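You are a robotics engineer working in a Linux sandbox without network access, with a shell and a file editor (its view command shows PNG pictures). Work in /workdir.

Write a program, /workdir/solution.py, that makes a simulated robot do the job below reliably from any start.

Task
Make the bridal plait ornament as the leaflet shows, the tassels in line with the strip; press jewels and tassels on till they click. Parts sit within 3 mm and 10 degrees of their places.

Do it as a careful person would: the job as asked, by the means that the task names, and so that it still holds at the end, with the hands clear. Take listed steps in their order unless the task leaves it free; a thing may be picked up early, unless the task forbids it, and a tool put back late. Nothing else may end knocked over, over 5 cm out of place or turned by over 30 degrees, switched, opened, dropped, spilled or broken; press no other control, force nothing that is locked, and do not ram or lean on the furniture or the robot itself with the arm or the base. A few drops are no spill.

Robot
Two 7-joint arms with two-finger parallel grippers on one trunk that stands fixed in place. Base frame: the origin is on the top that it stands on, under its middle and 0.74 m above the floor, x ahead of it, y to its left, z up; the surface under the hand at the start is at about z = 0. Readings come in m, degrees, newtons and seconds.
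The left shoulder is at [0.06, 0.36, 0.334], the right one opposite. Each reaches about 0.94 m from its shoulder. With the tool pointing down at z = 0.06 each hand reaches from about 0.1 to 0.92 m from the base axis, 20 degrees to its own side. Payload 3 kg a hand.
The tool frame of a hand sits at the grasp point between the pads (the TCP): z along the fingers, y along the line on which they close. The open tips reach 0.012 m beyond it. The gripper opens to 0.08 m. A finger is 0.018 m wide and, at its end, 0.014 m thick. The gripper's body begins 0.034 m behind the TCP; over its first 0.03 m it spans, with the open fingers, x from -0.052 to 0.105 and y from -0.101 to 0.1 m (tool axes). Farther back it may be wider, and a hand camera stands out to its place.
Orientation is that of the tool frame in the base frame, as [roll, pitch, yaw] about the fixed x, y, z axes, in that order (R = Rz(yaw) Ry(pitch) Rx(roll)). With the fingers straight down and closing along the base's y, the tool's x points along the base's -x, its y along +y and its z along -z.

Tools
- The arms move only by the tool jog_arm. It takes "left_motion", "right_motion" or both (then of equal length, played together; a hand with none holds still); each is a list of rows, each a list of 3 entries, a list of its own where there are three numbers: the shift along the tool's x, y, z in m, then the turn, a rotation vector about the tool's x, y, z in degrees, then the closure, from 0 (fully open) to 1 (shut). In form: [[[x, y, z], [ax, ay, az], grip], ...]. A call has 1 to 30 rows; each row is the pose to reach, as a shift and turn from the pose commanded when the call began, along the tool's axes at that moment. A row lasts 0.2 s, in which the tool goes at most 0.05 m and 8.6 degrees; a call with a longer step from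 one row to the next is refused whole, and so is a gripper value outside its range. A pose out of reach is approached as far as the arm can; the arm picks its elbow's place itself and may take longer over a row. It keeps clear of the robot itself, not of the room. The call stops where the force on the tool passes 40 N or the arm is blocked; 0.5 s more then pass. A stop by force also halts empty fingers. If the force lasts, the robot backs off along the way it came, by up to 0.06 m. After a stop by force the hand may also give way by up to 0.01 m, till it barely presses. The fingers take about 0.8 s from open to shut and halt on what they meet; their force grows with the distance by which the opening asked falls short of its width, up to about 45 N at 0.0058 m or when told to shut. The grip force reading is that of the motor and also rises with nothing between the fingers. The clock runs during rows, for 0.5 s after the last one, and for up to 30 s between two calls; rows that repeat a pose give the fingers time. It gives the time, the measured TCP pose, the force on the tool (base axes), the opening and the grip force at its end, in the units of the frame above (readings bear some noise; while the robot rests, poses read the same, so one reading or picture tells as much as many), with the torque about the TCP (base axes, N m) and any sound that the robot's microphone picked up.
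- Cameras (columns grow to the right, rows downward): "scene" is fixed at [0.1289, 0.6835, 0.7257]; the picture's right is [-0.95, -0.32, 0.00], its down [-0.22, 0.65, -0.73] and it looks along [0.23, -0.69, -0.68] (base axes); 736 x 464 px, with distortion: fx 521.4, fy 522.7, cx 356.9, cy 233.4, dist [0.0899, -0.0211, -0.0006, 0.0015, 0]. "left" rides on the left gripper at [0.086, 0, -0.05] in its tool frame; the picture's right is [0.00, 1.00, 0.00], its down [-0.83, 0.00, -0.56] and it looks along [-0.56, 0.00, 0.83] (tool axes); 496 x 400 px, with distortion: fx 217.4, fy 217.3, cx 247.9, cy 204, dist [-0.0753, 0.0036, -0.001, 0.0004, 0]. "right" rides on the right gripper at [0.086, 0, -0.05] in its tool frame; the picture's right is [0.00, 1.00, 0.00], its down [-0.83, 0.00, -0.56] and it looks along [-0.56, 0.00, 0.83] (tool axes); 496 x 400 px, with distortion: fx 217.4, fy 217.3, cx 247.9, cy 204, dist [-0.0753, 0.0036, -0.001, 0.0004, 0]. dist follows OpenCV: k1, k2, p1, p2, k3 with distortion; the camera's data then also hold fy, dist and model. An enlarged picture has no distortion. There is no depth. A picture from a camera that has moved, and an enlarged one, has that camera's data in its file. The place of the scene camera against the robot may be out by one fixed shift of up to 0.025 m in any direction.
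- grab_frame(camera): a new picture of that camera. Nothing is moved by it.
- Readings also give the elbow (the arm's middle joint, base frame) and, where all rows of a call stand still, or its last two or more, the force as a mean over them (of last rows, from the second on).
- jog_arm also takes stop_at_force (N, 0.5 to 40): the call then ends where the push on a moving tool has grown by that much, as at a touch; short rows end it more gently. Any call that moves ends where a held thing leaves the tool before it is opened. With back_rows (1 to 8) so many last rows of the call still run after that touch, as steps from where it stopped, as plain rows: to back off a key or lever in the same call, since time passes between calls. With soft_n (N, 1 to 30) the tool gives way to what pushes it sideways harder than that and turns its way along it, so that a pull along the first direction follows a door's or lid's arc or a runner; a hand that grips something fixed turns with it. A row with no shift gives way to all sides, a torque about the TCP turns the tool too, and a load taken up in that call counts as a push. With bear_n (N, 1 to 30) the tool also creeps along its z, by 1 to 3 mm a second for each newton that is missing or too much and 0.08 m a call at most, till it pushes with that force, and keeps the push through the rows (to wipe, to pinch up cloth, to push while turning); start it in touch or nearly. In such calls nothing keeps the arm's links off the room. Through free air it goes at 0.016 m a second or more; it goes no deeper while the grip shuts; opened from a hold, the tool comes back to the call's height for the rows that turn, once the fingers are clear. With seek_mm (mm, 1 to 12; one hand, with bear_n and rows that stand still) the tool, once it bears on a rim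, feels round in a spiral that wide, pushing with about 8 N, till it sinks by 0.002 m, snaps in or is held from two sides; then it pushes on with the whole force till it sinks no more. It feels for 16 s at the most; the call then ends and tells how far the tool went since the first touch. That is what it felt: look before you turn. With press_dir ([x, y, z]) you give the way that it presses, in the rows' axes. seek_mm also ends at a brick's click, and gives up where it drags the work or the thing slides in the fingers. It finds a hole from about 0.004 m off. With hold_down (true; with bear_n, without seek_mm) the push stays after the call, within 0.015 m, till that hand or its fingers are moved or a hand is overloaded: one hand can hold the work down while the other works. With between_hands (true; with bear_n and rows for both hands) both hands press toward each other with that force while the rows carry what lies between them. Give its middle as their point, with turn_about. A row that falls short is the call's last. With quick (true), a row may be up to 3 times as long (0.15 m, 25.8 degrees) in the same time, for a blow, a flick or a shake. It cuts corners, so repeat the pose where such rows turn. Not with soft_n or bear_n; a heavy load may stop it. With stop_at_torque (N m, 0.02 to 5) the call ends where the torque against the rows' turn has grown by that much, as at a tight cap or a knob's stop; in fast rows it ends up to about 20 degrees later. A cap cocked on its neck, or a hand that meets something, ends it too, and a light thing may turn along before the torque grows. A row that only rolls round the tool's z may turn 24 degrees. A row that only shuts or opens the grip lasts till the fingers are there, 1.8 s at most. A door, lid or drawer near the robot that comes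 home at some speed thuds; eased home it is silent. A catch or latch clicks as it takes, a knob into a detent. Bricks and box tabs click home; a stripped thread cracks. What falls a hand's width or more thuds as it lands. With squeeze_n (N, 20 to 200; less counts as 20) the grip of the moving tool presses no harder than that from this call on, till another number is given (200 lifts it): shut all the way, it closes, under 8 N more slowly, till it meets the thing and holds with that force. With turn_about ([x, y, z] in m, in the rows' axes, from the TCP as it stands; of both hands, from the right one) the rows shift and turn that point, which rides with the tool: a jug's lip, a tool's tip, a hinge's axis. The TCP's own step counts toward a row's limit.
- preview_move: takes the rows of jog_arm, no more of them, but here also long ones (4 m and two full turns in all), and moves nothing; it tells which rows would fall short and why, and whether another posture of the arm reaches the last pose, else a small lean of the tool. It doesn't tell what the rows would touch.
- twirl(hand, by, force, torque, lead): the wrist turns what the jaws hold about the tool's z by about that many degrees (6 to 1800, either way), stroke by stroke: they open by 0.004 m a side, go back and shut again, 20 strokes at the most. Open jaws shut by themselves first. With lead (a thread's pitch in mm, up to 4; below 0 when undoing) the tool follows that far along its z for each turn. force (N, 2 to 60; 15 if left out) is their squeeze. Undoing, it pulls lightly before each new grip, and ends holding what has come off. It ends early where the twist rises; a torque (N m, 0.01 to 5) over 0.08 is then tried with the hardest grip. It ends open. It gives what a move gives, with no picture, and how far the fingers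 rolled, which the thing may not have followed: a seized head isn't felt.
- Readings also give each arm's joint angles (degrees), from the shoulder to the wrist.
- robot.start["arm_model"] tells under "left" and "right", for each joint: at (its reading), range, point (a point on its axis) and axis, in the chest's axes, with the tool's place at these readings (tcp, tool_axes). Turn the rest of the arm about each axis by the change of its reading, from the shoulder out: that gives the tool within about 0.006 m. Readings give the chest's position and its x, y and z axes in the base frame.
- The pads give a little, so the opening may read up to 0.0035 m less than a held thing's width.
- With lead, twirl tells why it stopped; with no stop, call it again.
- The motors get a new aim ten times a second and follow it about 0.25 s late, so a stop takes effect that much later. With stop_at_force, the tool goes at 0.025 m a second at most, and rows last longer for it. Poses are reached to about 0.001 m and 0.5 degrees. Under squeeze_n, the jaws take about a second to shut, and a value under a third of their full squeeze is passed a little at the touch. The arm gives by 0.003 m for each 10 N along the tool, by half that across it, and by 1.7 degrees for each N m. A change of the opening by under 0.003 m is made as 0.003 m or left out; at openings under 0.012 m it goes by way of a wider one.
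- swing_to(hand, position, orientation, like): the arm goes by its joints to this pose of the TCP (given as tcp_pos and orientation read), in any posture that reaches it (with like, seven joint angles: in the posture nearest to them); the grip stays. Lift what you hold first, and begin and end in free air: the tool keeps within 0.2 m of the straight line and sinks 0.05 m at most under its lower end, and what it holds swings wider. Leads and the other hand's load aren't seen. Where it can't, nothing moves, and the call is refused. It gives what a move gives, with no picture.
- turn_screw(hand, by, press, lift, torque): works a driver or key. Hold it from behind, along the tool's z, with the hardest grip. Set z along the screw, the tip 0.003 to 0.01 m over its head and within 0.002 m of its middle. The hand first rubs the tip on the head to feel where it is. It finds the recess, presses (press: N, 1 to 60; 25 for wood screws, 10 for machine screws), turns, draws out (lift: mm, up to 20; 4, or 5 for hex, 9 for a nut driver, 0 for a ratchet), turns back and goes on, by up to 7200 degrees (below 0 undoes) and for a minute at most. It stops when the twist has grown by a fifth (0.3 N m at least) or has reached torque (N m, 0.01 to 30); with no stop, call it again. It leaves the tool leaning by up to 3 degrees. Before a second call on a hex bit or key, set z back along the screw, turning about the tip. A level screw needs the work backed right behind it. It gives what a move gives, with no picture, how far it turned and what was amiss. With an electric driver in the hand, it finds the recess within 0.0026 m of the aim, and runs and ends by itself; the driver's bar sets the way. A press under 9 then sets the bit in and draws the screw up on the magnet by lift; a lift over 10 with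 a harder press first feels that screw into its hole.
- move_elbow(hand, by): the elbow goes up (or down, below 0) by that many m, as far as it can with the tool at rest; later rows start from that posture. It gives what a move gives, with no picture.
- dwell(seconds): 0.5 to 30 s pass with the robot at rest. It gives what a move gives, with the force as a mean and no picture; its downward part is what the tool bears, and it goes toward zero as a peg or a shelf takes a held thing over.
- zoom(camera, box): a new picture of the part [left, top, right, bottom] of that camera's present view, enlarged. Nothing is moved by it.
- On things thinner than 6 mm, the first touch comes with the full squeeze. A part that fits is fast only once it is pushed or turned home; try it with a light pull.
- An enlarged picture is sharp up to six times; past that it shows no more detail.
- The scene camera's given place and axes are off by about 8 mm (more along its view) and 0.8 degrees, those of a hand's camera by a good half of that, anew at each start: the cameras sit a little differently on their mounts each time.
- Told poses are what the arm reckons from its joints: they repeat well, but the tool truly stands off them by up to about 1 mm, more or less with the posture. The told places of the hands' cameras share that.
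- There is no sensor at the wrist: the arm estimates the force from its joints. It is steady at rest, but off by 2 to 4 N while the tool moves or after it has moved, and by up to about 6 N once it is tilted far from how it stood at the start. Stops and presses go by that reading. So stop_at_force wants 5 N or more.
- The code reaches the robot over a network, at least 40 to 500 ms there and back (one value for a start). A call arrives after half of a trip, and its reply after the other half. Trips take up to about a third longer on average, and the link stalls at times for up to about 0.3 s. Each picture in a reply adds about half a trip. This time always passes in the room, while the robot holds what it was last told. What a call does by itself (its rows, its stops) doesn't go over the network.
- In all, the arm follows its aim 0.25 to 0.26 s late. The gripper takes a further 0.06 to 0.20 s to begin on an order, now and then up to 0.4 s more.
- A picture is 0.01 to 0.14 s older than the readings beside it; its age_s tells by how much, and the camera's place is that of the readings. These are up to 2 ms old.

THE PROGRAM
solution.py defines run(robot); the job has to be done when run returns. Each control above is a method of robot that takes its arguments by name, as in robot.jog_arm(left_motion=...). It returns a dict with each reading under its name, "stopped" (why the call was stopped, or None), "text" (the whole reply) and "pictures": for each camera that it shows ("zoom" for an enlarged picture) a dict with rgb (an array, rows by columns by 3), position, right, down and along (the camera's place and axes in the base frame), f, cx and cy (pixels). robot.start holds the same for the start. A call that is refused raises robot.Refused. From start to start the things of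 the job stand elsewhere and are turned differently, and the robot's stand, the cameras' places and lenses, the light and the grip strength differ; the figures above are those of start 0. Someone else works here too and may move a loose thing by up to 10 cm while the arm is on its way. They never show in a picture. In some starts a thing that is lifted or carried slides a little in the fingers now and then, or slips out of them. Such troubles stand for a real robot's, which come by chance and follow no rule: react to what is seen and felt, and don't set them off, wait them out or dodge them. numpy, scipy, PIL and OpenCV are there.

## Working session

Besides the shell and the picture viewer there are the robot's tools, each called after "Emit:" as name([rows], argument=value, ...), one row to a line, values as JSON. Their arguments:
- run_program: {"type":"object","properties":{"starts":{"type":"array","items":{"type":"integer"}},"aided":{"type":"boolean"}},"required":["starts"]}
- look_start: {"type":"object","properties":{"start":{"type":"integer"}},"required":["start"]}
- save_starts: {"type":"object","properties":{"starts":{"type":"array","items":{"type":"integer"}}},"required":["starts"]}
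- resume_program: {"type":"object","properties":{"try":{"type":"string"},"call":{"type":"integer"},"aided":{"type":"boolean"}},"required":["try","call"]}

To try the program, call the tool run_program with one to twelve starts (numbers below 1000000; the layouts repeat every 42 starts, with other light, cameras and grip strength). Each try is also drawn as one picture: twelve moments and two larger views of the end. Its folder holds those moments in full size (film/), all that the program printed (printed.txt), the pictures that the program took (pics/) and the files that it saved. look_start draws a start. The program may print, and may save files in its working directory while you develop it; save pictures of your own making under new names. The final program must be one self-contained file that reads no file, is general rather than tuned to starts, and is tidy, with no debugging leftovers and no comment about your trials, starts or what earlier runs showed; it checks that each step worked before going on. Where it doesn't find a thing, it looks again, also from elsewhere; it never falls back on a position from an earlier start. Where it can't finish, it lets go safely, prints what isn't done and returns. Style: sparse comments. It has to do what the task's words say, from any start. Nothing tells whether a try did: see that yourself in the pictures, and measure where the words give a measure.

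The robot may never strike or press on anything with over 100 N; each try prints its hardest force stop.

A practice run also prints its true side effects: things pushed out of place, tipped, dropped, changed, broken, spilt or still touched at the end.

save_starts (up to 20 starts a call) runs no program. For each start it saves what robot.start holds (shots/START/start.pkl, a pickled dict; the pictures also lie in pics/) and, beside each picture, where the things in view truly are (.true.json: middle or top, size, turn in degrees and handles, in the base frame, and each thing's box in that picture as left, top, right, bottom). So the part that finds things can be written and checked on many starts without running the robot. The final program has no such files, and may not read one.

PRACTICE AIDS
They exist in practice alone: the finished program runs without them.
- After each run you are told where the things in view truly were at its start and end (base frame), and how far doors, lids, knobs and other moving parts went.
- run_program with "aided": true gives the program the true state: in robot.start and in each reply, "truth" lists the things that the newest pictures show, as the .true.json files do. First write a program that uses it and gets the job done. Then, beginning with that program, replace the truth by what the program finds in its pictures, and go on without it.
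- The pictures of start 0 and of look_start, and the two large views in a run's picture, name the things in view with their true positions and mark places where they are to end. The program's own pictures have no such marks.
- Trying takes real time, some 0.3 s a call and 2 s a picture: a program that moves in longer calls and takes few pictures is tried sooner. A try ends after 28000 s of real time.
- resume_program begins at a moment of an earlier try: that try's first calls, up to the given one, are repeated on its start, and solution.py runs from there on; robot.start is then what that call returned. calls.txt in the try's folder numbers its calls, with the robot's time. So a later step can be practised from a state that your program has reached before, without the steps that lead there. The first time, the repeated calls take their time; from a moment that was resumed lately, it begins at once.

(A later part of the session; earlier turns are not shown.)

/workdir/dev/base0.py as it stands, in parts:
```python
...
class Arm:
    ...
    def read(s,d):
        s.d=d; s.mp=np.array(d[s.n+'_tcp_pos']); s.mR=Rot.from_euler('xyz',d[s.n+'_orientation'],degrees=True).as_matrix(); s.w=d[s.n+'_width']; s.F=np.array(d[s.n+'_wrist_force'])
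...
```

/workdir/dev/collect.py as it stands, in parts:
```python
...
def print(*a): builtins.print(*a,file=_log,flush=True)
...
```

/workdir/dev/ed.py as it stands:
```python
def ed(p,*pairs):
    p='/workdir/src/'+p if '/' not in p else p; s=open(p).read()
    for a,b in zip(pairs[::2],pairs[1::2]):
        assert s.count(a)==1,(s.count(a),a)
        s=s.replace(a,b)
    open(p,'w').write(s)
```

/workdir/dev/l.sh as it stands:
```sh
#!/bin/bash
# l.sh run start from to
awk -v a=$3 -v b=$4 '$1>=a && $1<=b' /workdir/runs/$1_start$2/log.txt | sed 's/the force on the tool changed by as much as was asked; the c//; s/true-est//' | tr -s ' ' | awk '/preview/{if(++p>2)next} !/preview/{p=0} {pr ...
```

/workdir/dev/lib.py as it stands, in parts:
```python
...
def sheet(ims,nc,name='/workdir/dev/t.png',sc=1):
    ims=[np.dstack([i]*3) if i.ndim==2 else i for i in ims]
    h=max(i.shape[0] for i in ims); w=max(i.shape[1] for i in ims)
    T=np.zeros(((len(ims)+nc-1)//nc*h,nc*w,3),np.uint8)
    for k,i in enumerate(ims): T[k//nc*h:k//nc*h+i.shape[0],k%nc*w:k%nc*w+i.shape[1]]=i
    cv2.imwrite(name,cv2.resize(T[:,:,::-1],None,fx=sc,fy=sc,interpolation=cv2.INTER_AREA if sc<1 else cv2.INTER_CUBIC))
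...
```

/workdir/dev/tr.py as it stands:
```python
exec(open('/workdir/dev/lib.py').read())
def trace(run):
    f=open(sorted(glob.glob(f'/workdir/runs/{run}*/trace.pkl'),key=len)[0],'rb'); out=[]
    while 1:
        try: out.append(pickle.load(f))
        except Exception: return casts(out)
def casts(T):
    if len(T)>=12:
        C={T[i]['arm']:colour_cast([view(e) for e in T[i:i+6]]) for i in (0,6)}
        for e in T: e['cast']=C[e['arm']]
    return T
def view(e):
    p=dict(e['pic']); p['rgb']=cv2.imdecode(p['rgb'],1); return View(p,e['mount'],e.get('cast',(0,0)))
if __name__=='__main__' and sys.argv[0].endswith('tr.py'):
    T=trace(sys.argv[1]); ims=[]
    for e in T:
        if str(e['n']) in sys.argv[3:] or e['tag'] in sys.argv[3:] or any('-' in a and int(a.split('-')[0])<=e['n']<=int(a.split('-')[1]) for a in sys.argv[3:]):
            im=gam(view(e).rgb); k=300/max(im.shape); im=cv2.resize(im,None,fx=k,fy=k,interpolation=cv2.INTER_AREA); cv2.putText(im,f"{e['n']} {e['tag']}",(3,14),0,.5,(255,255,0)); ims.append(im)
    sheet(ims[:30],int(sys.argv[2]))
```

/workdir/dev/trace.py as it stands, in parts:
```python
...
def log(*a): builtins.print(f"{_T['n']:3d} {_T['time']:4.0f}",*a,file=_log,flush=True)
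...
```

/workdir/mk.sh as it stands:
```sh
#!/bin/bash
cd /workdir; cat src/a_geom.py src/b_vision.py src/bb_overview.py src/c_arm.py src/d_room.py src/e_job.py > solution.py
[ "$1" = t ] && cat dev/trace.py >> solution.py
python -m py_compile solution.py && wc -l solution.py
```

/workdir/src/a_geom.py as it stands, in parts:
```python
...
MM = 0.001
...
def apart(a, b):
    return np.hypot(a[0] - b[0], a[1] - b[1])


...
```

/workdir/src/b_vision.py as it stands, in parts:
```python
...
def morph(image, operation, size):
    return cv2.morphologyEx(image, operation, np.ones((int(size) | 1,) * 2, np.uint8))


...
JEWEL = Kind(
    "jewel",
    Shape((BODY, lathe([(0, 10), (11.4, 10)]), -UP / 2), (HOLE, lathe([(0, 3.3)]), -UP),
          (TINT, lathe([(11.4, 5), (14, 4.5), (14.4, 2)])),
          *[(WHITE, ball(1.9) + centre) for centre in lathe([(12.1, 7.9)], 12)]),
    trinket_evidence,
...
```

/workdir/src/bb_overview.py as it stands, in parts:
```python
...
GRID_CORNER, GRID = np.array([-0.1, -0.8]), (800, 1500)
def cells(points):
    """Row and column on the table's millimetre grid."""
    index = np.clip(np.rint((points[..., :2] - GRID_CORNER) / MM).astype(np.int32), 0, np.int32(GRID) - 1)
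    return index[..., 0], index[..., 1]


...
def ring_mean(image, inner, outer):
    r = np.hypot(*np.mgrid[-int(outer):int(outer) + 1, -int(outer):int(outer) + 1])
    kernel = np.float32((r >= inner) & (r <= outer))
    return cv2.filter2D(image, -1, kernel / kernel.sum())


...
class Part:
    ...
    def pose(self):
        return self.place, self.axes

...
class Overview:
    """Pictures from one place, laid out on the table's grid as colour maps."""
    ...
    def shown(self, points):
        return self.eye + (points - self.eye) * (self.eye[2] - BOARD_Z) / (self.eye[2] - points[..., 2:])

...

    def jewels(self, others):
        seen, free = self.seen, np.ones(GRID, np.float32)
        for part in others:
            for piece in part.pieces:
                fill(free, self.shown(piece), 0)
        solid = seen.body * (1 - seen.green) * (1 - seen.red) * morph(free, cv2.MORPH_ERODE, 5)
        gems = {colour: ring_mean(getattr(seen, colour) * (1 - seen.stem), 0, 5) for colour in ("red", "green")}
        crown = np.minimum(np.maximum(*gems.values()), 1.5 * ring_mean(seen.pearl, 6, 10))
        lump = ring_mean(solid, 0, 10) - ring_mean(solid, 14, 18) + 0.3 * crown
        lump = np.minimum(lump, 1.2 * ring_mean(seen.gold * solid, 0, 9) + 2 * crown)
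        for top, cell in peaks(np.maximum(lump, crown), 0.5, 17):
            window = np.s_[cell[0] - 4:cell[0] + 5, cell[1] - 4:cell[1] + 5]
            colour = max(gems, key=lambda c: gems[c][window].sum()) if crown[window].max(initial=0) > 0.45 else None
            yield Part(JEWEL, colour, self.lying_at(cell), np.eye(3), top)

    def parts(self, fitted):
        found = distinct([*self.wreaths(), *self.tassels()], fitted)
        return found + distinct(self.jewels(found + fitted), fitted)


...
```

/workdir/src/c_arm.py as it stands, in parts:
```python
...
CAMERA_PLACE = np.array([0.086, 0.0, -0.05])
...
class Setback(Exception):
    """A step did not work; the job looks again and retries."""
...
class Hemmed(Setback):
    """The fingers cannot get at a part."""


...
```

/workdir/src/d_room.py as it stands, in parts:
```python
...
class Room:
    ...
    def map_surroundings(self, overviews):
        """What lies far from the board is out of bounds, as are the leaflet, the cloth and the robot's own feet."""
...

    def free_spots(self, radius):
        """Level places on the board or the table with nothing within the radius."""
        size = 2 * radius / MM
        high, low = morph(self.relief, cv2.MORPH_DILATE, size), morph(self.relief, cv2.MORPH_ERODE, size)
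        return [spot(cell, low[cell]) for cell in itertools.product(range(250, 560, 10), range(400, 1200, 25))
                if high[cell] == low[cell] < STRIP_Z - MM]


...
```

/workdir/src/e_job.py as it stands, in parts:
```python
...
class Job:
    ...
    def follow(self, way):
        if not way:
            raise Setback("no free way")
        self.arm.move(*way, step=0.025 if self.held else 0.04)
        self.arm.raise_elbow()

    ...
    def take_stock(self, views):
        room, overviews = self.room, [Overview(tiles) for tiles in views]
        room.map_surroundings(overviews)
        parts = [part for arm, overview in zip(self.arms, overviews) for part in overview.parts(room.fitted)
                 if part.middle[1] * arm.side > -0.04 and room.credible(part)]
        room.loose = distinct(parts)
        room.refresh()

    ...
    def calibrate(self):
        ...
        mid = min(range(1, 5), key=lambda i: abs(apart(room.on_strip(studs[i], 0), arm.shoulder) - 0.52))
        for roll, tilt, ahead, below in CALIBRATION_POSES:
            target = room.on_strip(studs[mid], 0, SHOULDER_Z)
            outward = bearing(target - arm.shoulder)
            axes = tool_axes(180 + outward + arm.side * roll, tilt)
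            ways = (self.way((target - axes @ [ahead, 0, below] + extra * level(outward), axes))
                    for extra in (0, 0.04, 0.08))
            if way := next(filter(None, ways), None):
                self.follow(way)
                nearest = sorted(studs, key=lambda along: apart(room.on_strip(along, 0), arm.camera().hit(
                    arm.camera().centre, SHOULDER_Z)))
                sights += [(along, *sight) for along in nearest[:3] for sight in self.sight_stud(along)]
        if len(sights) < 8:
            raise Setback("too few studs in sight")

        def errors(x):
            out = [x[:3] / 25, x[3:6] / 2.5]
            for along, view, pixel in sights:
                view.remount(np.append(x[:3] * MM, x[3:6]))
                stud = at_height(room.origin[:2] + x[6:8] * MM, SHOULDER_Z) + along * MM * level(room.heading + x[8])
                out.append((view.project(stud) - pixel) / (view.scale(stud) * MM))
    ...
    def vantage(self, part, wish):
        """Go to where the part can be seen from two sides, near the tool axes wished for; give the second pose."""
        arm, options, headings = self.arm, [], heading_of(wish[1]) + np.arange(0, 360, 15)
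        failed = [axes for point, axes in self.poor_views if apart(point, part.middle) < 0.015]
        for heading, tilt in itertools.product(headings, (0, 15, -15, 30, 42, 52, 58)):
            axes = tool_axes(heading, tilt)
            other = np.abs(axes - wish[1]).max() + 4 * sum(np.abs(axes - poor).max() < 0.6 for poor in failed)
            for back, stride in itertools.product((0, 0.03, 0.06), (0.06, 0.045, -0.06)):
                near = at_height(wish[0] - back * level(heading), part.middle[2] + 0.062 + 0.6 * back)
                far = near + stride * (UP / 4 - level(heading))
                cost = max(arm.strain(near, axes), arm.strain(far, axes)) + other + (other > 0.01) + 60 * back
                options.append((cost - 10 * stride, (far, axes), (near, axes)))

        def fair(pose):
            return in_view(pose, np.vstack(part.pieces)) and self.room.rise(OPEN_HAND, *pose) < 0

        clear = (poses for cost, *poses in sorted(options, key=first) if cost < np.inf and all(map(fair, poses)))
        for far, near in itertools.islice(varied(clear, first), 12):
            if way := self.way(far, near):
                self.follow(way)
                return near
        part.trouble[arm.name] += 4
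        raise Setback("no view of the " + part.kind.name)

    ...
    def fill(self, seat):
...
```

View /workdir/dev/t.png

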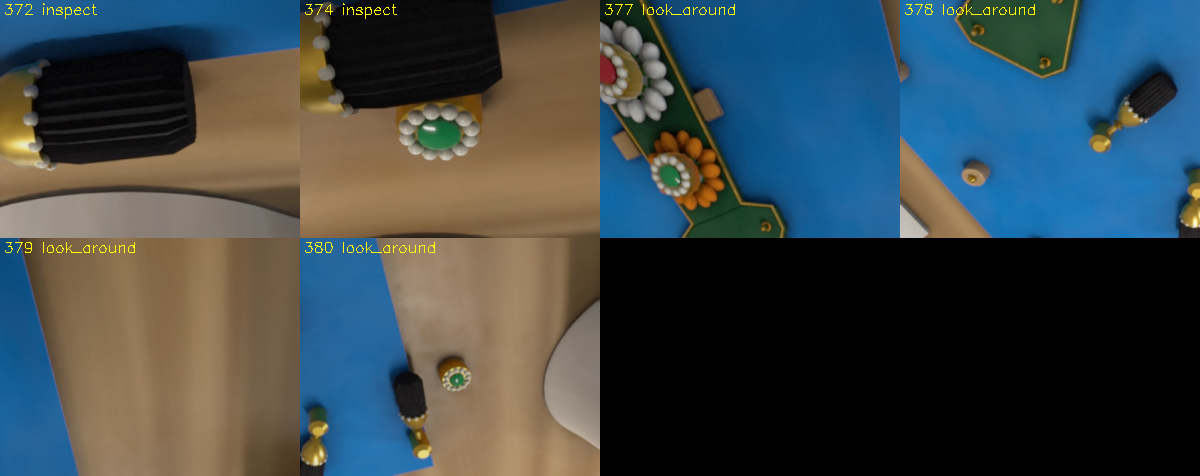

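```bash
cd /workdir && cat dev/ov.py dev/ov3.py dev/lib.py; python dev/ov.py 045_start1002:380
```

```text
import sys; A=sys.argv[1:]; sys.argv=['x']
exec(open('/workdir/dev/loc.py').read())
ims=[]
for a in A:
    run,n=a.split(':'); n=int(n); P=[p for p in pairs(run) if n in(p[0]['n'],p[1]['n'])]
    if not P:
        e=[e for e in trace(run) if e['n']==n][0]; i=gam(view(e).rgb); k=280/max(i.shape); ims+=[cv2.resize(i,None,fx=k,fy=k,interpolation=cv2.INTER_AREA)]; continue
    P,G,lost=relocate(P[0]); print(a,lost,P.middle*1000,f"{lean(P.axes):.0f}")
    for g in G:
        im=overlay(g[0],P.kind.shape,P.place,P.axes); k=280/max(im.shape); ims.append(cv2.resize(im,None,fx=k,fy=k,interpolation=cv2.INTER_AREA))
        ims.append(cv2.resize(np.uint8(np.clip(g[2].evidence[...,[BODY,TINT,HOLE]]*100+128,0,255)),ims[-1].shape[1::-1]))
sheet(ims,4)
import sys; B=sys.argv[1:]; sys.argv=['x']
exec(open('/workdir/dev/tr.py').read())
START=pickle.load(open('/workdir/shots/0/start.pkl','rb'))
for f in sorted(f for b in B for f in glob.glob(f'/workdir/runs/{b}*/trace.pkl')):
    h=open(f,'rb'); T=[]
    try:
        while not T or T[-1]['tag']!='inspect': T.append(pickle.load(h))
    except Exception: continue
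    casts(T); M={e['arm']:e['mount'] for e in T}; log=open(f.replace('trace.pkl','log.txt')).read()
    import re
    for a,m in re.findall(r'cal (\w+) \[(.*?)\]',log): M[a]=np.array(m.split(),float)*[MM,MM,MM,1,1,1]
    vs=[view({**e,'mount':M[e['arm']]}) for e in T[:12]]
    J=Job(SimpleNamespace(start=START)); J.room.origin,J.room.heading=T[-1]['strip']; J.take_stock([vs[:6],vs[6:]])
    tr={tuple(t['centre']):t for e in T[:12] for t in e['truth'] if t['name'].split()[-1] in('jewel','tassel','wreath')}
    out=[]; L=list(J.room.loose); low=1
    for c,t in tr.items():
        p=min((p for p in L if p.kind.name in t['name']),key=lambda p:apart(p.middle,np.array(c)),default=None)
        if p and apart(p.middle,np.array(c))<.013:
            L.remove(p)
            if p.score<.72: out.append(f"low {p.kind.name[0]}{str(p.colour)[0]}{p.score:.2f}")
            if p.kind is TASSEL and abs(wrap(bearing(p.axes[:,0])+180-t['yaw']))>14: out.append(f"yaw {wrap(bearing(p.axes[:,0])+180-t['yaw']):.0f}")
        else: out.append(f"MISS {t['name']}{c}t{t['tilt']}")
    print(f.split('/')[3],len(tr),*out,*[f"+{p.kind.name[0]}{str(p.colour)[0]}({p.middle[0]*1000:.0f},{p.middle[1]*1000:.0f}){p.score:.2f}" for p in L],flush=True)
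import pickle,glob,time,sys
for _f in sorted(glob.glob('/workdir/src/[a-y]*.py')): exec(compile(open(_f).read(),_f,'exec'))
np.set_printoptions(suppress=True,precision=2,linewidth=200)
def datasets():
    for f in sorted(glob.glob('/workdir/runs/0*/data.pkl')): yield int(f.split('start')[1].split('/')[0]),pickle.load(open(f,'rb'))
def sheet(ims,nc,name='/workdir/dev/t.png',sc=1):
    ims=[np.dstack([i]*3) if i.ndim==2 else i for i in ims]
    h=max(i.shape[0] for i in ims); w=max(i.shape[1] for i in ims)
    T=np.zeros(((len(ims)+nc-1)//nc*h,nc*w,3),np.uint8)
    for k,i in enumerate(ims): T[k//nc*h:k//nc*h+i.shape[0],k%nc*w:k%nc*w+i.shape[1]]=i
    cv2.imwrite(name,cv2.resize(T[:,:,::-1],None,fx=sc,fy=sc,interpolation=cv2.INTER_AREA if sc<1 else cv2.INTER_CUBIC))
def overlay(view,shape,p,A,crop=None):
    c,(u,v)=shape.draw(view,p,A); im=(255*(view.rgb/255.)**0.7).astype(np.uint8)
    L=cv2.warpAffine(c,np.float32([[1,0,u],[0,1,v]]),im.shape[1::-1],flags=cv2.INTER_NEAREST)
    e=(L!=np.roll(L,1,0))|(L!=np.roll(L,1,1)); im[e]=(255,0,255)
    if crop: 
        q=view.project(p); im=cv2.getRectSubPix(im,(crop,crop),(float(round(q[0]))+.5,float(round(q[1]))+.5))
    return im
def closeups(nm):
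    M=pickle.load(open('/workdir/dev/mounts.pkl','rb')); out=[]
    for s,D in datasets():
        for t,arm,ps in D['parts']:
            if nm in t['name']: out.append((s,arm,t,[View(p,M[s,arm]) for p in ps],(s,arm) not in ((15,'right'),(25,'right'),(37,'right'),(31,'right'))))
    return out
def gam(im): return (255*(im/255.)**0.7).astype(np.uint8)
```

View /workdir/dev/t.png

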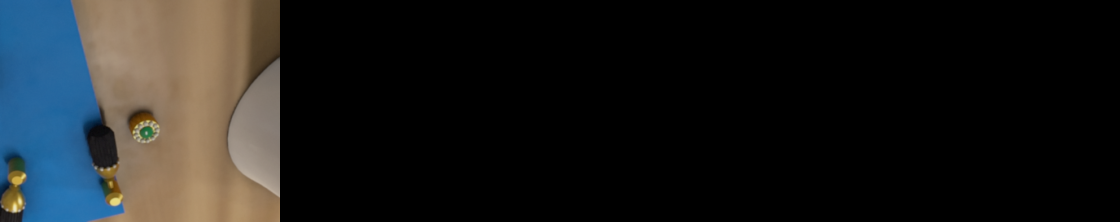

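```bash
cd /workdir && cat > /tmp/m.py <<'E'
import sys; sys.argv=['x']
exec(open('dev/tr.py').read())
T=trace('045_start1002'); ims=[]
for ns in ([377,378,379,380],range(386,392),range(402,408)):
    O=Overview([view(e) for e in T if e['n'] in ns]); c=cells(O.shown(np.array([.194,.321,.012])))
    print([(p.kind.name[0],p.colour,(p.middle*1000).round(),round(p.score,2)) for p in O.parts([]) if apart(p.middle,[.194,.321])<.05])
    for k in 'pale white pearl green stem gold body'.split(): ims.append(cv2.resize(np.uint8(255*getattr(O.seen,k)[c[0]-25:c[0]+25,c[1]-25:c[1]+25]),None,fx=3,fy=3))
sheet(ims,7)
E
python /tmp/m.py
```

```text
[('t', None, array([229., 348.,   9.]), np.float32(0.92)), ('j', 'green', array([193., 324.,   9.]), 0.73)]
[('t', None, array([223., 341.,   9.]), 0.98), ('j', 'green', array([192., 322.,   9.]), 0.77)]
[('t', None, array([226., 346.,   9.]), np.float32(0.94)), ('j', 'green', array([191., 323.,   9.]), 0.51)]
```

View /workdir/dev/t.png

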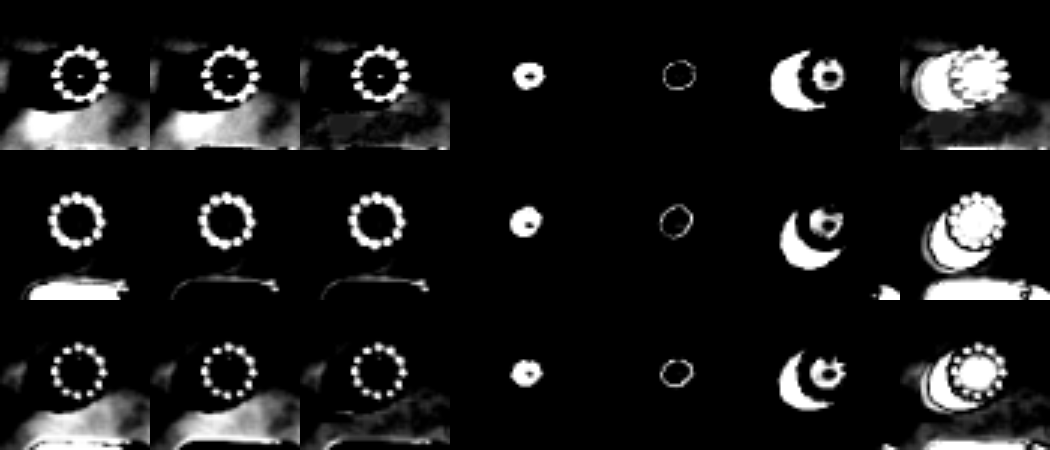

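```bash
cd /workdir && python dev/ov3.py 045 043 042 > /tmp/o0.txt; cat > /tmp/e.py <<'E'
exec(open('dev/ed.py').read())
ed('src/d_room.py',
'''    def free_spots(self, radius):''','''    def hidden(self, part, pose):
        """How far (mm) other things stand above the hand camera's lines of sight to the part."""
        targets = part.middle + np.outer([-0.6, 0, 0.6], part.kind.shape.radius * part.axes[:, 0])
        lines = np.linspace(targets, pose[0] + pose[1] @ CAMERA_PLACE, 40)[1:20]
        return np.clip((self.relief[cells(lines)] - lines[..., 2]).max(0) / MM, 0, 15).mean()

    def free_spots(self, radius):''')
ed('src/e_job.py',
'''                options.append((cost - 10 * stride, (far, axes), (near, axes)))
''','''                if cost < np.inf and (hidden := self.room.hidden(part, (far, axes))) < 7:
                    options.append((cost - 10 * stride + hidden, (far, axes), (near, axes)))
''',
'''        clear = (poses for cost, *poses in sorted(options, key=first) if cost < np.inf and all(map(fair, poses)))
''','''        clear = (poses for _, *poses in sorted(options, key=first) if all(map(fair, poses)))
''',
'''        raise Setback("no view of the " + part.kind.name)''','''        raise Hemmed("no view of the " + part.kind.name)''',
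'''            self.follow(way)
            before = part.middle
''','''            self.follow(way)
            if self.room.hidden(part, hover) > 4:
                return plan
            before = part.middle
''',
'''        room.map_surroundings(overviews)
        parts = [''','''        room.map_surroundings(overviews)
        room.phantoms.clear()
        parts = [''')
ed('src/c_arm.py','''"""The fingers cannot get at a part."""''','''"""The fingers or the camera cannot get at a part."""''')
ed('src/bb_overview.py',
'''    def jewels(self, others):
        seen, free = self.seen, np.ones(GRID, np.float32)
        for part in others:
            for piece in part.pieces:
                fill(free, self.shown(piece), 0)
        solid = seen.body * (1 - seen.green) * (1 - seen.red) * morph(free, cv2.MORPH_ERODE, 5)
        gems = {colour: ring_mean(getattr(seen, colour) * (1 - seen.stem), 0, 5) for colour in ("red", "green")}
        crown = np.minimum(np.maximum(*gems.values()), 1.5 * ring_mean(seen.pearl, 6, 10))
''','''    def uncovered(self, parts):
        free = np.ones(GRID, np.float32)
        for piece in (piece for part in parts for piece in part.pieces):
            fill(free, self.shown(piece), 0)
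        return morph(free, cv2.MORPH_ERODE, 5)

    def jewels(self, others):
        seen = self.seen
        solid = seen.body * (1 - seen.green) * (1 - seen.red) * self.uncovered(others)
        unknown = (1 - seen.stem) * self.uncovered(part for part in others if part.kind is JEWEL)
        gems = {colour: ring_mean(getattr(seen, colour) * unknown, 0, 5) for colour in ("red", "green")}
        crown = np.minimum(np.maximum(*gems.values()), 1.8 * ring_mean(seen.pearl, 6, 10))
''')
E
python /tmp/e.py && ./mk.sh t && python dev/ov3.py 045 043 042 > /tmp/o1.txt; diff /tmp/o0.txt /tmp/o1.txt; cat /tmp/o1.txt | cut -c1-150
```

```text
1725 solution.py
13c13
< 045_start1002 0 +wp(449,257)1.24 +ww(449,-84)1.22 +ww(449,87)1.19 +wo(448,342)1.15 +ww(449,2)1.06 +wo(449,172)1.02 +tN(316,248)0.97 +tN(308,345)0.97 +tN(225,338)0.96 +jr(230,66)0.96 +jg(188,-232)0.94 +jN(204,4)0.90 +jr(241,-215)0.88 +jr(174,-187)0.86 +jg(195,318)0.51
---
> 045_start1002 0 +wp(449,257)1.24 +ww(449,-84)1.22 +ww(449,87)1.19 +wo(448,342)1.15 +ww(449,2)1.06 +wo(449,172)1.02 +tN(316,248)0.97 +tN(308,345)0.97 +tN(225,338)0.96 +jr(230,66)0.96 +jg(188,-232)0.94 +jN(204,4)0.90 +jr(241,-215)0.88 +jr(174,-187)0.86 +jg(192,322)0.59
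042_start33 15
042_start36 15 low jg0.63
042_start37 15
042_start38 15
042_start41 15
043_start107 15
043_start44 15
043_start48 15
043_start75 15
043_start79 15
043_start81 15
045_start1001 0 +ww(448,-181)1.27 +wp(449,158)1.22 +ww(449,-12)1.15 +wo(449,243)1.13 +ww(448,-96)1.10 +jN(184,-50)0.99 +tN(185,212)0.99 +tN(237,293)0.
045_start1002 0 +wp(449,257)1.24 +ww(449,-84)1.22 +ww(449,87)1.19 +wo(448,342)1.15 +ww(449,2)1.06 +wo(449,172)1.02 +tN(316,248)0.97 +tN(308,345)0.97 +
045_start1003 0 +ww(448,-183)1.25 +wp(449,157)1.22 +wo(449,242)1.14 +ww(449,-14)1.14 +ww(447,-97)1.07 +jN(180,-168)1.00 +tN(188,275)1.00 +tN(157,189)0
045_start1004 0 +ww(448,-82)1.25 +wp(449,258)1.22 +ww(449,88)1.17 +wo(449,344)1.13 +ww(448,4)1.07 +wo(450,173)1.02 +tN(316,378)0.99 +tN(200,260)0.99 +
045_start1005 0 +ww(451,-83)1.27 +wp(450,258)1.20 +ww(450,87)1.15 +wo(450,343)1.12 +ww(451,3)1.07 +tN(207,250)0.98 +tN(361,260)0.96 +jg(228,-175)0.95 
045_start149 0 +ww(449,-234)1.25 +wp(449,106)1.22 +wo(449,191)1.15 +ww(450,-64)1.12 +ww(449,-149)1.09 +tN(185,188)0.99 +tN(185,42)0.99 +tN(344,118)0.9
```

```bash
cd /workdir && dev/l.sh 045 1002 875 915; dev/l.sh 045 1004 425 445; dev/l.sh 045 1005 445 465
```

```text
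876 1030 == tassel 1 (real 931 cpu 170)
887 1047 loc r None [344. 257.7 12. ] lean 0 yaw -159 
888 1047 take 1.1 w13.5 a0 s0 [344. 257.7 28. ] h21 t0 -> FIT [353.5 198.9 36.5] h270 t0
892 1056 width 13.4 held [ 0.4 -0. 16.2] pitch 0.1 yaw -180 j[ 47. 45. 21. 95. -21. 44. -124.]
894 1058 stop the held thing left the tool; the commanded pose is now the [345.9 259.8 72.3] [-3.2, 0.2, 0.4]
894 1058 SETBACK Slipped stopped in row 5 (right hand): the held thing left the tool; the commanded pose is now the measured one 
894 1058 holding False w6.9
900 1062 stock tN(308,345)0.97 tN(225,337)0.88 tN(319,255)0.99
905 1071 loc r None [349.4 260.2 12. ] lean 0 yaw -170 
906 1071 take 1.0 w13.5 a0 s0 [349.4 260.2 28. ] h10 t0 -> FIT [353.5 198.9 36.5] h270 t0
910 1079 width 13.3 held [ 0.2 0. 16.6] pitch 0.1 yaw 180 j[ 49. 45. 18. 94. -19. 44. -114.]
913 1084 pin origin [352.9 11. ]
915 1086 straight h270.2 
425 642 heard snap
425 642 stop [353. 200.5 36.2] [0.5, 0.4, -1.3]
425 642 release [353. 200.5 36.2] h270 t-0 j[ 51. 41. 11. 107. -14. 33. -19.]
427 646 == tassel 2 (real 567 cpu 42)
432 651 loc r None [204.2 113.5 0. ] lean 0 yaw -82 
433 651 take 7.6 w13.5 a0 s0 [204.2 113.5 25.7] h278 t0 -> RELAY [173.9 63.8 26.2] h210 t0
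437 660 width 12.6 held [-0.1 0. 26.7] pitch 0.1 yaw 0 j[ 53. 21. 18. 137. -16. 23. -13.]
439 663 stop the held thing left the tool; the commanded pose is now the [176.8 68.3 72.8] [1.6, 0.6, 0.6]
439 663 SETBACK Slipped stopped in row 11 (right hand): the held thing left the tool; the commanded pose is now the measured one 
439 663 holding False w6.9
445 665 stock tN(316,379)0.99 tN(164,84)0.99
445 615 heard snap
445 615 stop [327.2 169.6 36.3] [0.3, 0.5, -0.2]
445 615 release [327.2 169.6 36.3] h270 t-0 j[ 86. 38. -22. 115. 27. 31. -45.]
447 618 == tassel 3 (real 607 cpu 46)
452 624 loc r None [236.9 257.1 12.8] lean 14 yaw -166 
455 628 loc r None [236.3 257.1 12.2] lean 14 yaw -166 
455 628 take 7.2 w13.5 a0 s0 [234.8 256.4 28.5] h14 t0 -> RELAY [179.3 49.9 16.4] h0 t-15
459 636 stop the held thing left the tool; the commanded pose is now the [234.8 256.1 73.1] [-2.7, 2.5, 1.5]
459 636 SETBACK Slipped stopped in row 7 (right hand): the held thing left the tool; the commanded pose is now the measured one 
459 636 holding False w5.7
465 642 stock tN(210,274)0.99
```

```bash
cd /workdir && cat > dev/slips.py <<'E'
import glob,re,sys,collections
C=collections.defaultdict(lambda:[0,0,0]); 
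for f in sorted(f for b in sys.argv[1:] for f in glob.glob(f'runs/{b}*/log.txt')):
    L=open(f).read().split('\n'); seat=''
    for i,l in enumerate(L):
        if '==' in l: seat='tassel' if 'tassel' in l else 'jewel' if 'jewel' in l else 'wreath'
        if ' loc ' in l: lean=int(re.search(r'lean (\d+)',l)[1])
        if ' take ' in l:
            j=i+1
            while j<len(L) and not re.search(r' take |release|SETBACK',L[j]): j+=1
            blk=' '.join(L[i:j+2]); w=re.search(r' w([\d.]+)',l)[1]; k=(seat,w,'FIT' if 'FIT' in l else 'RELAY','mk' if re.search(r'a-?[1-9]|s-?[1-9]',l) else '')
            C[k][0]+=1; s='Slipped' in L[min(j,len(L)-1)]; g='grip on' in blk; C[k][1]+=s; C[k][2]+=g
            if s or g or k[1:3]==('13.5','RELAY'):
                h=re.search(r'width (.*?) j\[',blk); print(f.split('/')[1],l.split()[0],*k,'SLIP' if s else 'GRIP' if g else 'ok','lean',lean,re.search(r' (t-?\d+) ->',l)[1],h and h[1])
for k in sorted(C): print(k,C[k])
E
python dev/slips.py 04 039 038
```

```text
Traceback (most recent call last):
  File "/workdir/dev/slips.py", line 11, in <module>
    blk=' '.join(L[i:j+2]); w=re.search(r' w([\d.]+)',l)[1]; k=(seat,w,'FIT' if 'FIT' in l else 'RELAY','mk' if re.search(r'a-?[1-9]|s-?[1-9]',l) else '')
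                              ~~~~~~~~~~~~~~~~~~~~~~~~~~^^^
TypeError: 'NoneType' object is not subscriptable
```

```bash
cd /workdir && sed -i "s/if ' take ' in l:/if re.search(r' take \\\\d',l):/" dev/slips.py && python dev/slips.py 04 039 038
```

```text
038_start20 398 jewel 20 RELAY  SLIP lean 174 t-33 19.2 held [2.3 0.  8.6] pitch 152.8 yaw 54
038_start20 480 tassel 13.5 RELAY  ok lean 0 t0 13.0 held [-0.3 -0.  16.3] pitch 0.1 yaw -0
038_start65 329 jewel 20 RELAY  GRIP lean 0 t-30 None
039_start24 412 tassel 13.5 RELAY  ok lean 13 t0 13.1 held [ 1.5 -0.  15.6] pitch -12.7 yaw 180
039_start24 490 tassel 68.5 RELAY  SLIP lean 0 t-25 68.2 held [ 4.2 27.5 16.2] pitch -25.2 yaw -90
040_start31 503 tassel 13.5 RELAY  ok lean 0 t-33 12.3 held [10.2 -0.  21.9] pitch -33.1 yaw -0
040_start32 390 tassel 13.5 RELAY  ok lean 0 t0 13.2 held [-0.3 -0.  15.7] pitch 0.1 yaw -0
040_start34 529 tassel 13.5 FIT  SLIP lean 0 t0 13.2 held [ 0.3  0.  15.6] pitch -0.1 yaw 180
041_start33 148 tassel 13.5 RELAY mk ok lean 0 t46 12.1 held [-13.2  -0.   19.7] pitch 45.9 yaw -0
041_start38 108 tassel 13.5 RELAY mk ok lean 0 t-15 13.3 held [ 1.9 -0.  16.1] pitch -14.9 yaw -0
041_start38 126 tassel 13.5 RELAY  ok lean 0 t0 13.3 held [ 0.3 -0.  16.5] pitch -0.0 yaw 0
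041_start38 164 tassel 13.5 RELAY mk ok lean 0 t0 12.5 held [ 0.3 -0.  25.4] pitch -0.1 yaw -0
041_start39 192 tassel 13.5 RELAY mk ok lean 14 t0 13.3 held [ 2.2 -0.  15.9] pitch -13.6 yaw 180
042_start33 428 tassel 13.5 RELAY mk ok lean 0 t0 12.9 held [-0.8  0.  27.6] pitch -0.1 yaw 0
042_start37 428 tassel 13.5 RELAY  ok lean 0 t15 12.9 held [-2.8 -0.  16.1] pitch 14.9 yaw 0
042_start37 557 tassel 13.5 FIT  SLIP lean 0 t0 None
042_start38 449 tassel 13.5 RELAY  ok lean 0 t0 12.5 held [ 0.1  0.  25.7] pitch -0.1 yaw -0
042_start39 316 jewel 20 FIT  SLIP lean 0 t0 19.8 held [-0.   0.  13.8] pitch 0.0 yaw 74
042_start39 430 tassel 13.5 RELAY  ok lean 14 t0 13.3 held [ 2.   0.  15.7] pitch -14.2 yaw -180
042_start41 455 tassel 13.5 RELAY  ok lean 0 t0 12.8 held [ 0.4  0.  15.7] pitch 0.1 yaw -0
042_start41 472 tassel 13.5 FIT  SLIP lean 0 t0 12.8 held [ 0.4 -0.  15.8] pitch -0.0 yaw -180
043_start44 383 tassel 13.5 FIT  SLIP lean 0 t0 None
043_start48 305 jewel 20 FIT  SLIP lean 0 t-15 19.6 held [ 1.7 -0.  15.4] pitch -14.9 yaw 45
043_start48 364 jewel 20 RELAY  GRIP lean 176 t-30 None
043_start75 513 tassel 13.5 RELAY  ok lean 0 t0 13.3 held [ 0. -0. 16.] pitch -0.1 yaw -0
043_start79 445 tassel 13.5 RELAY  ok lean 0 t15 13.2 held [-2.5 -0.  15.5] pitch 14.9 yaw 0
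043_start81 546 tassel 13.5 RELAY  ok lean 14 t0 13.5 held [ 2.3  0.  15.7] pitch -14.1 yaw -180
045_start1002 267 jewel 20 FIT  GRIP lean 0 t0 None
045_start1002 888 tassel 13.5 FIT  SLIP lean 0 t0 13.4 held [ 0.4 -0.  16.2] pitch 0.1 yaw -180
045_start1003 437 tassel 13.5 RELAY  ok lean 0 t15 12.9 held [-2.3  0.  15.9] pitch 14.9 yaw -0
045_start1004 433 tassel 13.5 RELAY  SLIP lean 0 t0 12.6 held [-0.1  0.  26.7] pitch 0.1 yaw 0
045_start1005 455 tassel 13.5 RELAY  SLIP lean 14 t0 None
('jewel', '20', 'FIT', '') [216, 2, 1]
('jewel', '20', 'RELAY', '') [47, 1, 2]
('jewel', '20', 'RELAY', 'mk') [1, 0, 0]
('tassel', '13.5', 'FIT', '') [132, 5, 0]
('tassel', '13.5', 'RELAY', '') [15, 2, 0]
('tassel', '13.5', 'RELAY', 'mk') [5, 0, 0]
('tassel', '20', 'RELAY', '') [12, 0, 0]
('tassel', '20', 'RELAY', 'mk') [9, 0, 0]
('tassel', '21', 'RELAY', '') [2, 0, 0]
('tassel', '68.5', 'RELAY', '') [59, 1, 0]
('tassel', '68.5', 'RELAY', 'mk') [3, 0, 0]
('wreath', '38', 'FIT', '') [71, 0, 0]
('wreath', '47', 'FIT', '') [72, 0, 0]
('wreath', '56', 'FIT', '') [72, 0, 0]
```

Emit:
run_program(starts=[1002,2016,2017,2018,2019,2020], aided=true)

```text
start 1002: the program ran to its end; ended at 711 s after 498 calls; force stops 0; side effects: none; picture: runs/046_start1002/film.png
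truly, at the start (base frame, m): large bud wreath middle [0.448, 0.087, 0.028], turned -90.0 degrees; large bud wreath middle [0.448, 0.342, 0.028], turned -59.0 degrees; medium bud wreath middle [0.448, -0.083, 0.028], turned -28.0 degrees; medium bud wreath middle [0.448, 0.257, 0.028], turned 3.0 degrees; small bud wreath middle [0.448, 0.002, 0.028], turned 34.0 degrees; small bud wreath middle [0.448, 0.172, 0.028], turned 65.0 degrees; jewel middle [0.231, 0.068, 0.019], turned 122.0 degrees; jewel middle [0.194, 0.321, 0.007], turned -92.0 degrees; jewel middle [0.241, -0.213, 0.019], turned 14.0 degrees; jewel middle [0.19, -0.231, 0.007], turned 85.0 degrees; jewel middle [0.175, -0.186, 0.007], turned -171.0 degrees; jewel middle [0.205, 0.004, 0.01], turned 99.0 degrees; tassel middle [0.229, 0.336, 0.022], turned 87.0 degrees; tassel middle [0.308, 0.342, 0.022], turned -115.0 degrees; tassel middle [0.318, 0.248, 0.022], turned 21.0 degrees; silk kerchief middle [0.363, 0.559, 0.026], its own corners [[0.255, 0.54, 0.064], [0.275, 0.655, 0.0], [0.503, 0.521, 0.001], [0.413, 0.435, 0.036]], 27% lying open
truly, at the end (base frame, m): large bud wreath middle [0.351, -0.15, 0.025], turned -121.0 degrees; large bud wreath middle [0.351, -0.086, 0.025], turned -120.0 degrees; medium bud wreath middle [0.351, -0.027, 0.025], turned 0.0 degrees; medium bud wreath middle [0.351, 0.028, 0.025], turned 18.0 degrees; small bud wreath middle [0.351, 0.079, 0.025], turned 62.0 degrees; small bud wreath middle [0.352, 0.125, 0.025], turned -40.0 degrees; jewel middle [0.351, 0.079, 0.038], turned 106.0 degrees; jewel middle [0.35, -0.086, 0.038], turned -134.0 degrees; jewel middle [0.351, -0.026, 0.038], turned 13.0 degrees; jewel middle [0.351, 0.125, 0.038],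 turned 130.0 degrees; jewel middle [0.35, -0.15, 0.038], turned -155.0 degrees; jewel middle [0.351, 0.029, 0.038], turned -135.0 degrees; tassel middle [0.377, 0.194, 0.031], turned -90.0 degrees; tassel middle [0.325, 0.195, 0.031], turned -89.0 degrees; tassel middle [0.352, 0.225, 0.031], turned -91.0 degrees
The ornament is complete.

start 2016: the program ran to its end; ended at 642 s after 520 calls; force stops 0; side effects: none; picture: runs/046_start2016/film.png
truly, at the start (base frame, m): large bud wreath middle [0.448, 0.087, 0.028], turned -90.0 degrees; large bud wreath middle [0.448, 0.342, 0.028], turned -59.0 degrees; medium bud wreath middle [0.448, -0.083, 0.028], turned -28.0 degrees; medium bud wreath middle [0.448, 0.257, 0.028], turned 3.0 degrees; small bud wreath middle [0.448, 0.002, 0.028], turned 34.0 degrees; small bud wreath middle [0.448, 0.172, 0.028], turned 65.0 degrees; jewel middle [0.355, -0.256, 0.019], turned -62.0 degrees; jewel middle [0.207, 0.26, 0.007], turned -75.0 degrees; jewel middle [0.229, -0.255, 0.019], turned -13.0 degrees; jewel middle [0.191, -0.032, 0.007], turned 76.0 degrees; jewel middle [0.254, 0.207, 0.019], turned -42.0 degrees; jewel middle [0.312, -0.245, 0.019], turned -130.0 degrees; tassel middle [0.18, 0.176, 0.01], turned -147.0 degrees; tassel middle [0.342, 0.333, 0.022], turned 101.0 degrees; tassel middle [0.235, 0.085, 0.022], turned 80.0 degrees; plait ornament leaflet middle [0.613, 0.08, 0.133], turned -94.0 degrees
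truly, at the end (base frame, m): large bud wreath middle [0.351, -0.149, 0.025], turned -135.0 degrees; large bud wreath middle [0.351, -0.085, 0.025], turned -121.0 degrees; medium bud wreath middle [0.352, -0.026, 0.025], turned 17.0 degrees; medium bud wreath middle [0.353, 0.029, 0.025], turned 32.0 degrees; small bud wreath middle [0.353, 0.079, 0.025], turned 78.0 degrees; small bud wreath middle [0.353, 0.125, 0.025], turned 34.0 degrees; jewel middle [0.352, -0.026, 0.038], turned -48.0 degrees; jewel middle [0.352, -0.085, 0.038], turned -135.0 degrees; jewel middle [0.351, -0.149, 0.038], turned 0.0 degrees; jewel middle [0.353, 0.126, 0.038], turned 129.0 degrees; jewel middle [0.353, 0.08, 0.038], turned -58.0 degrees; jewel middle [0.353, 0.029, 0.038], turned -120.0 degrees; tassel middle [0.38, 0.195, 0.031], turned -90.0 degrees; tassel middle [0.353, 0.225, 0.031], turned -89.0 degrees; tassel middle [0.327, 0.195, 0.031], turned -89.0 degrees
The ornament is complete.

start 2017: the program ran to its end; ended at 547 s after 441 calls; force stops 0; side effects: none; picture: runs/046_start2017/film.png
truly, at the start (base frame, m): large bud wreath middle [0.448, 0.087, 0.028], turned -90.0 degrees; large bud wreath middle [0.448, 0.342, 0.028], turned -59.0 degrees; medium bud wreath middle [0.448, -0.083, 0.028], turned -28.0 degrees; medium bud wreath middle [0.448, 0.257, 0.028], turned 3.0 degrees; small bud wreath middle [0.448, 0.002, 0.028], turned 34.0 degrees; small bud wreath middle [0.448, 0.172, 0.028], turned 65.0 degrees; jewel middle [0.272, -0.252, 0.019], turned -52.0 degrees; jewel middle [0.226, 0.174, 0.019], turned 157.0 degrees; jewel middle [0.185, -0.261, 0.007], turned -36.0 degrees; jewel middle [0.392, -0.232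, 0.019], turned -170.0 degrees; jewel middle [0.458, -0.142, 0.019], turned 14.0 degrees; jewel middle [0.255, 0.1, 0.019], turned -156.0 degrees; tassel middle [0.32, 0.317, 0.022], turned -156.0 degrees; tassel middle [0.362, 0.266, 0.022], turned 178.0 degrees; tassel middle [0.321, 0.365, 0.022], turned -180.0 degrees; plait ornament leaflet middle [0.617, 0.052, 0.133], turned -91.0 degrees
truly, at the end (base frame, m): large bud wreath middle [0.354, -0.149, 0.025], turned -120.0 degrees; large bud wreath middle [0.354, -0.085, 0.025], turned -119.0 degrees; medium bud wreath middle [0.354, -0.025, 0.025], turned 18.0 degrees; medium bud wreath middle [0.354, 0.029, 0.025], turned -13.0 degrees; small bud wreath middle [0.353, 0.08, 0.025], turned 79.0 degrees; small bud wreath middle [0.353, 0.126, 0.025], turned 35.0 degrees; jewel middle [0.354, -0.026, 0.038], turned -37.0 degrees; jewel middle [0.353, 0.029, 0.038], turned 142.0 degrees; jewel middle [0.355, -0.149, 0.038], turned -11.0 degrees; jewel middle [0.354, -0.085, 0.038], turned -168.0 degrees; jewel middle [0.353, 0.08, 0.038], turned 44.0 degrees; jewel middle [0.353, 0.126, 0.038], turned -171.0 degrees; tassel middle [0.326, 0.195, 0.031], turned -89.0 degrees; tassel middle [0.352, 0.225, 0.031], turned -90.0 degrees; tassel middle [0.378, 0.196, 0.031], turned -89.0 degrees
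The ornament is complete.

start 2018: the program ran to its end; ended at 625 s after 491 calls; force stops 0; side effects: none; picture: runs/046_start2018/film.png
truly, at the start (base frame, m): large bud wreath middle [0.448, -0.013, 0.028], turned -90.0 degrees; large bud wreath middle [0.448, 0.242, 0.028], turned -59.0 degrees; medium bud wreath middle [0.448, -0.183, 0.028], turned -28.0 degrees; medium bud wreath middle [0.448, 0.157, 0.028], turned 3.0 degrees; small bud wreath middle [0.448, -0.098, 0.028], turned 34.0 degrees; small bud wreath middle [0.448, 0.072, 0.028], turned 65.0 degrees; jewel middle [0.315, -0.33, 0.019], turned 49.0 degrees; jewel middle [0.231, -0.25, 0.019], turned -2.0 degrees; jewel middle [0.184, -0.272, 0.007], turned -49.0 degrees; jewel middle [0.264, 0.055, 0.019], turned -91.0 degrees; jewel middle [0.276, 0.093, 0.019], turned -123.0 degrees; jewel middle [0.416, -0.259, 0.019], turned -78.0 degrees; tassel middle [0.183, 0.312, 0.01], turned -150.0 degrees; tassel middle [0.184, -0.003, 0.01], turned 77.0 degrees; tassel middle [0.353, 0.207, 0.022], turned -130.0 degrees; plait ornament leaflet middle [0.608, -0.018, 0.133], turned -91.0 degrees
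truly, at the end (base frame, m): large bud wreath middle [0.353, -0.247, 0.025], turned -149.0 degrees; large bud wreath middle [0.353, -0.182, 0.025], turned -103.0 degrees; medium bud wreath middle [0.353, -0.123, 0.025], turned 17.0 degrees; medium bud wreath middle [0.353, -0.068, 0.025], turned 47.0 degrees; small bud wreath middle [0.353, -0.018, 0.025], turned 79.0 degrees; small bud wreath middle [0.353, 0.029, 0.025], turned 110.0 degrees; jewel middle [0.353, -0.122, 0.038], turned 64.0 degrees; jewel middle [0.353, -0.182, 0.038], turned 14.0 degrees; jewel middle [0.353, -0.246, 0.038], turned -30.0 degrees; jewel middle [0.353, 0.029, 0.038], turned -91.0 degrees; jewel middle [0.353, -0.017, 0.038], turned -138.0 degrees; jewel middle [0.353, -0.067, 0.038], turned -48.0 degrees; tassel middle [0.379, 0.099, 0.031], turned -90.0 degrees; tassel middle [0.328, 0.099, 0.031], turned -91.0 degrees; tassel middle [0.353, 0.129, 0.031], turned -90.0 degrees
The ornament is complete.

start 2019: the program ran to its end; ended at 720 s after 528 calls; force stops 0; side effects: none; picture: runs/046_start2019/film.png
truly, at the start (base frame, m): large bud wreath middle [0.448, 0.087, 0.028], turned -90.0 degrees; large bud wreath middle [0.448, 0.342, 0.028], turned -59.0 degrees; medium bud wreath middle [0.448, -0.083, 0.028], turned -28.0 degrees; medium bud wreath middle [0.448, 0.257, 0.028], turned 3.0 degrees; small bud wreath middle [0.448, 0.002, 0.028], turned 34.0 degrees; small bud wreath middle [0.448, 0.172, 0.028], turned 65.0 degrees; jewel middle [0.178, -0.147, 0.007], turned -78.0 degrees; jewel middle [0.189, -0.093, 0.007], turned 29.0 degrees; jewel middle [0.259, 0.312, 0.019], turned 43.0 degrees; jewel middle [0.203, -0.018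, 0.007], turned 28.0 degrees; tassel middle [0.313, 0.253, 0.022], turned 15.0 degrees; tassel middle [0.349, 0.436, 0.01], turned 172.0 degrees; tassel middle [0.165, 0.114, 0.01], turned 90.0 degrees; plait ornament leaflet middle [0.619, 0.071, 0.133], turned -87.0 degrees; silk kerchief middle [0.363, 0.559, 0.026], its own corners [[0.255, 0.54, 0.063], [0.275, 0.655, 0.0], [0.503, 0.521, 0.001], [0.413, 0.435, 0.036]], 27% lying open; plait strip middle [0.353, 0.01, 0.025], turned -90.0 degrees
truly, at the end (base frame, m): large bud wreath middle [0.351, -0.15, 0.025], turned -134.0 degrees; large bud wreath middle [0.351, -0.086, 0.025], turned -118.0 degrees; medium bud wreath middle [0.351, -0.026, 0.025], turned 2.0 degrees; medium bud wreath middle [0.351, 0.029, 0.025], turned -26.0 degrees; small bud wreath middle [0.352, 0.08, 0.025], turned 64.0 degrees; small bud wreath middle [0.352, 0.125, 0.025], turned 94.0 degrees; jewel middle [0.352, 0.079, 0.038], turned -67.0 degrees; jewel middle [0.352, 0.125, 0.038], turned -110.0 degrees; jewel middle [0.352, -0.026, 0.038], turned -48.0 degrees; jewel middle [0.352, -0.086, 0.038], turned 44.0 degrees; jewel middle [0.352, -0.15, 0.038], turned -2.0 degrees; jewel middle [0.352, 0.029, 0.038], turned -62.0 degrees; tassel middle [0.353, 0.225, 0.031], turned -90.0 degrees; tassel middle [0.379, 0.195, 0.031], turned -91.0 degrees; tassel middle [0.327, 0.195, 0.031], turned -91.0 degrees
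The ornament is complete.

start 2020: the program ran to its end; ended at 722 s after 536 calls; force stops 0; side effects: none; picture: runs/046_start2020/film.png
truly, at the start (base frame, m): large bud wreath middle [0.448, -0.013, 0.028], turned -90.0 degrees; large bud wreath middle [0.448, 0.242, 0.028], turned -59.0 degrees; medium bud wreath middle [0.448, -0.183, 0.028], turned -28.0 degrees; medium bud wreath middle [0.448, 0.157, 0.028], turned 3.0 degrees; small bud wreath middle [0.448, -0.098, 0.028], turned 34.0 degrees; small bud wreath middle [0.448, 0.072, 0.028], turned 65.0 degrees; jewel middle [0.211, -0.083, 0.007], turned -38.0 degrees; jewel middle [0.386, 0.175, 0.019], turned 68.0 degrees; jewel middle [0.251, -0.117, 0.019], turned -159.0 degrees; jewel middle [0.434, -0.245, 0.019], turned 99.0 degrees; jewel middle [0.186, 0.002, 0.007], turned -77.0 degrees; jewel middle [0.194, -0.157, 0.007], turned -61.0 degrees; tassel middle [0.167, 0.222, 0.01], turned 27.0 degrees; tassel middle [0.296, 0.173, 0.022], turned -146.0 degrees; tassel middle [0.161, 0.115, 0.01], turned -155.0 degrees; plait ornament leaflet middle [0.623, -0.042, 0.133], turned -91.0 degrees
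truly, at the end (base frame, m): large bud wreath middle [0.354, -0.25, 0.025], turned -134.0 degrees; large bud wreath middle [0.353, -0.186, 0.025], turned -103.0 degrees; medium bud wreath middle [0.353, -0.126, 0.025], turned 2.0 degrees; medium bud wreath middle [0.353, -0.071, 0.025], turned -12.0 degrees; small bud wreath middle [0.352, -0.02, 0.025], turned 64.0 degrees; small bud wreath middle [0.352, 0.025, 0.025], turned 34.0 degrees; jewel middle [0.353, -0.126, 0.038], turned 37.0 degrees; jewel middle [0.352, 0.026, 0.038], turned 54.0 degrees; jewel middle [0.352, -0.02, 0.038], turned -145.0 degrees; jewel middle [0.354, -0.185, 0.038], turned 114.0 degrees; jewel middle [0.354, -0.249, 0.038], turned -61.0 degrees; jewel middle [0.353, -0.071, 0.038], turned -16.0 degrees; tassel middle [0.378, 0.095, 0.031], turned -90.0 degrees; tassel middle [0.351, 0.125, 0.031], turned -89.0 degrees; tassel middle [0.327, 0.095, 0.031], turned -92.0 degrees
The ornament is complete.
```

```bash
cd /workdir && python dev/sum.py 046 500
```

```text
##### 046_start1002 498  711 END real 644 cpu 49 MB 520 []
  green jewel 1 | stops=3
  red jewel 2 | stops=3
  green jewel 3 | 293:relay(w20 t0>58)
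  tassel 1 | 422:slide[0.1, -2.8, 0.9]t3
  tassel 3 | 460:relay(w68.5 t-15>-15)
##### 046_start2016 520  642 END real 601 cpu 51 MB 520 []
  green jewel 3 | 293:Lost the jewel is not where it was; stops=3
  green jewel 5 | 349:Lost the jewel is not where it was; stops=3
  tassel 1 | 439:relay(w20 t0>0)
  tassel 3 | stops=3
##### 046_start2017 441  547 END real 507 cpu 37 MB 520 []
  green jewel 3 | 299:slide[1.7, -0.9, 0.6]t0; stops=3
  red jewel 6 | 364:slide[1.7, 0.4, -0.5]t0
##### 046_start2018 491  624 END real 565 cpu 48 MB 520 []
  tassel 3 | 426:relay(w68.5 t-30>-33); 454:relay(w68.5 t-33>58); previews=8
##### 046_start2019 528  720 END real 678 cpu 61 MB 520 []
  green jewel 3 | stops=3
  red jewel 4 | stops=3
  tassel 1 | stops=3
  tassel 3 | 442:relay(w68.5 t-25>52); 461:relay(w68.5 t-15>52); 476:relay(w68.5 t0>52); 491:relay(w68.5 t-15>52); stops=3
##### 046_start2020 536  722 END real 664 cpu 53 MB 521 []
  tassel 2 | 396:Slipped stopped in row 10 (right hand): the held thing left the tool; ; 417:slide[-0.0, 2.8, 2.3]t3; fits=2
  tassel 3 | 429:relay(w68.5 t-15>-15); 469:Obstructed no click; 486:Lost the tassel is not where it was; 498:relay(w68.5 t58>58); stops=4; fits=2
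```

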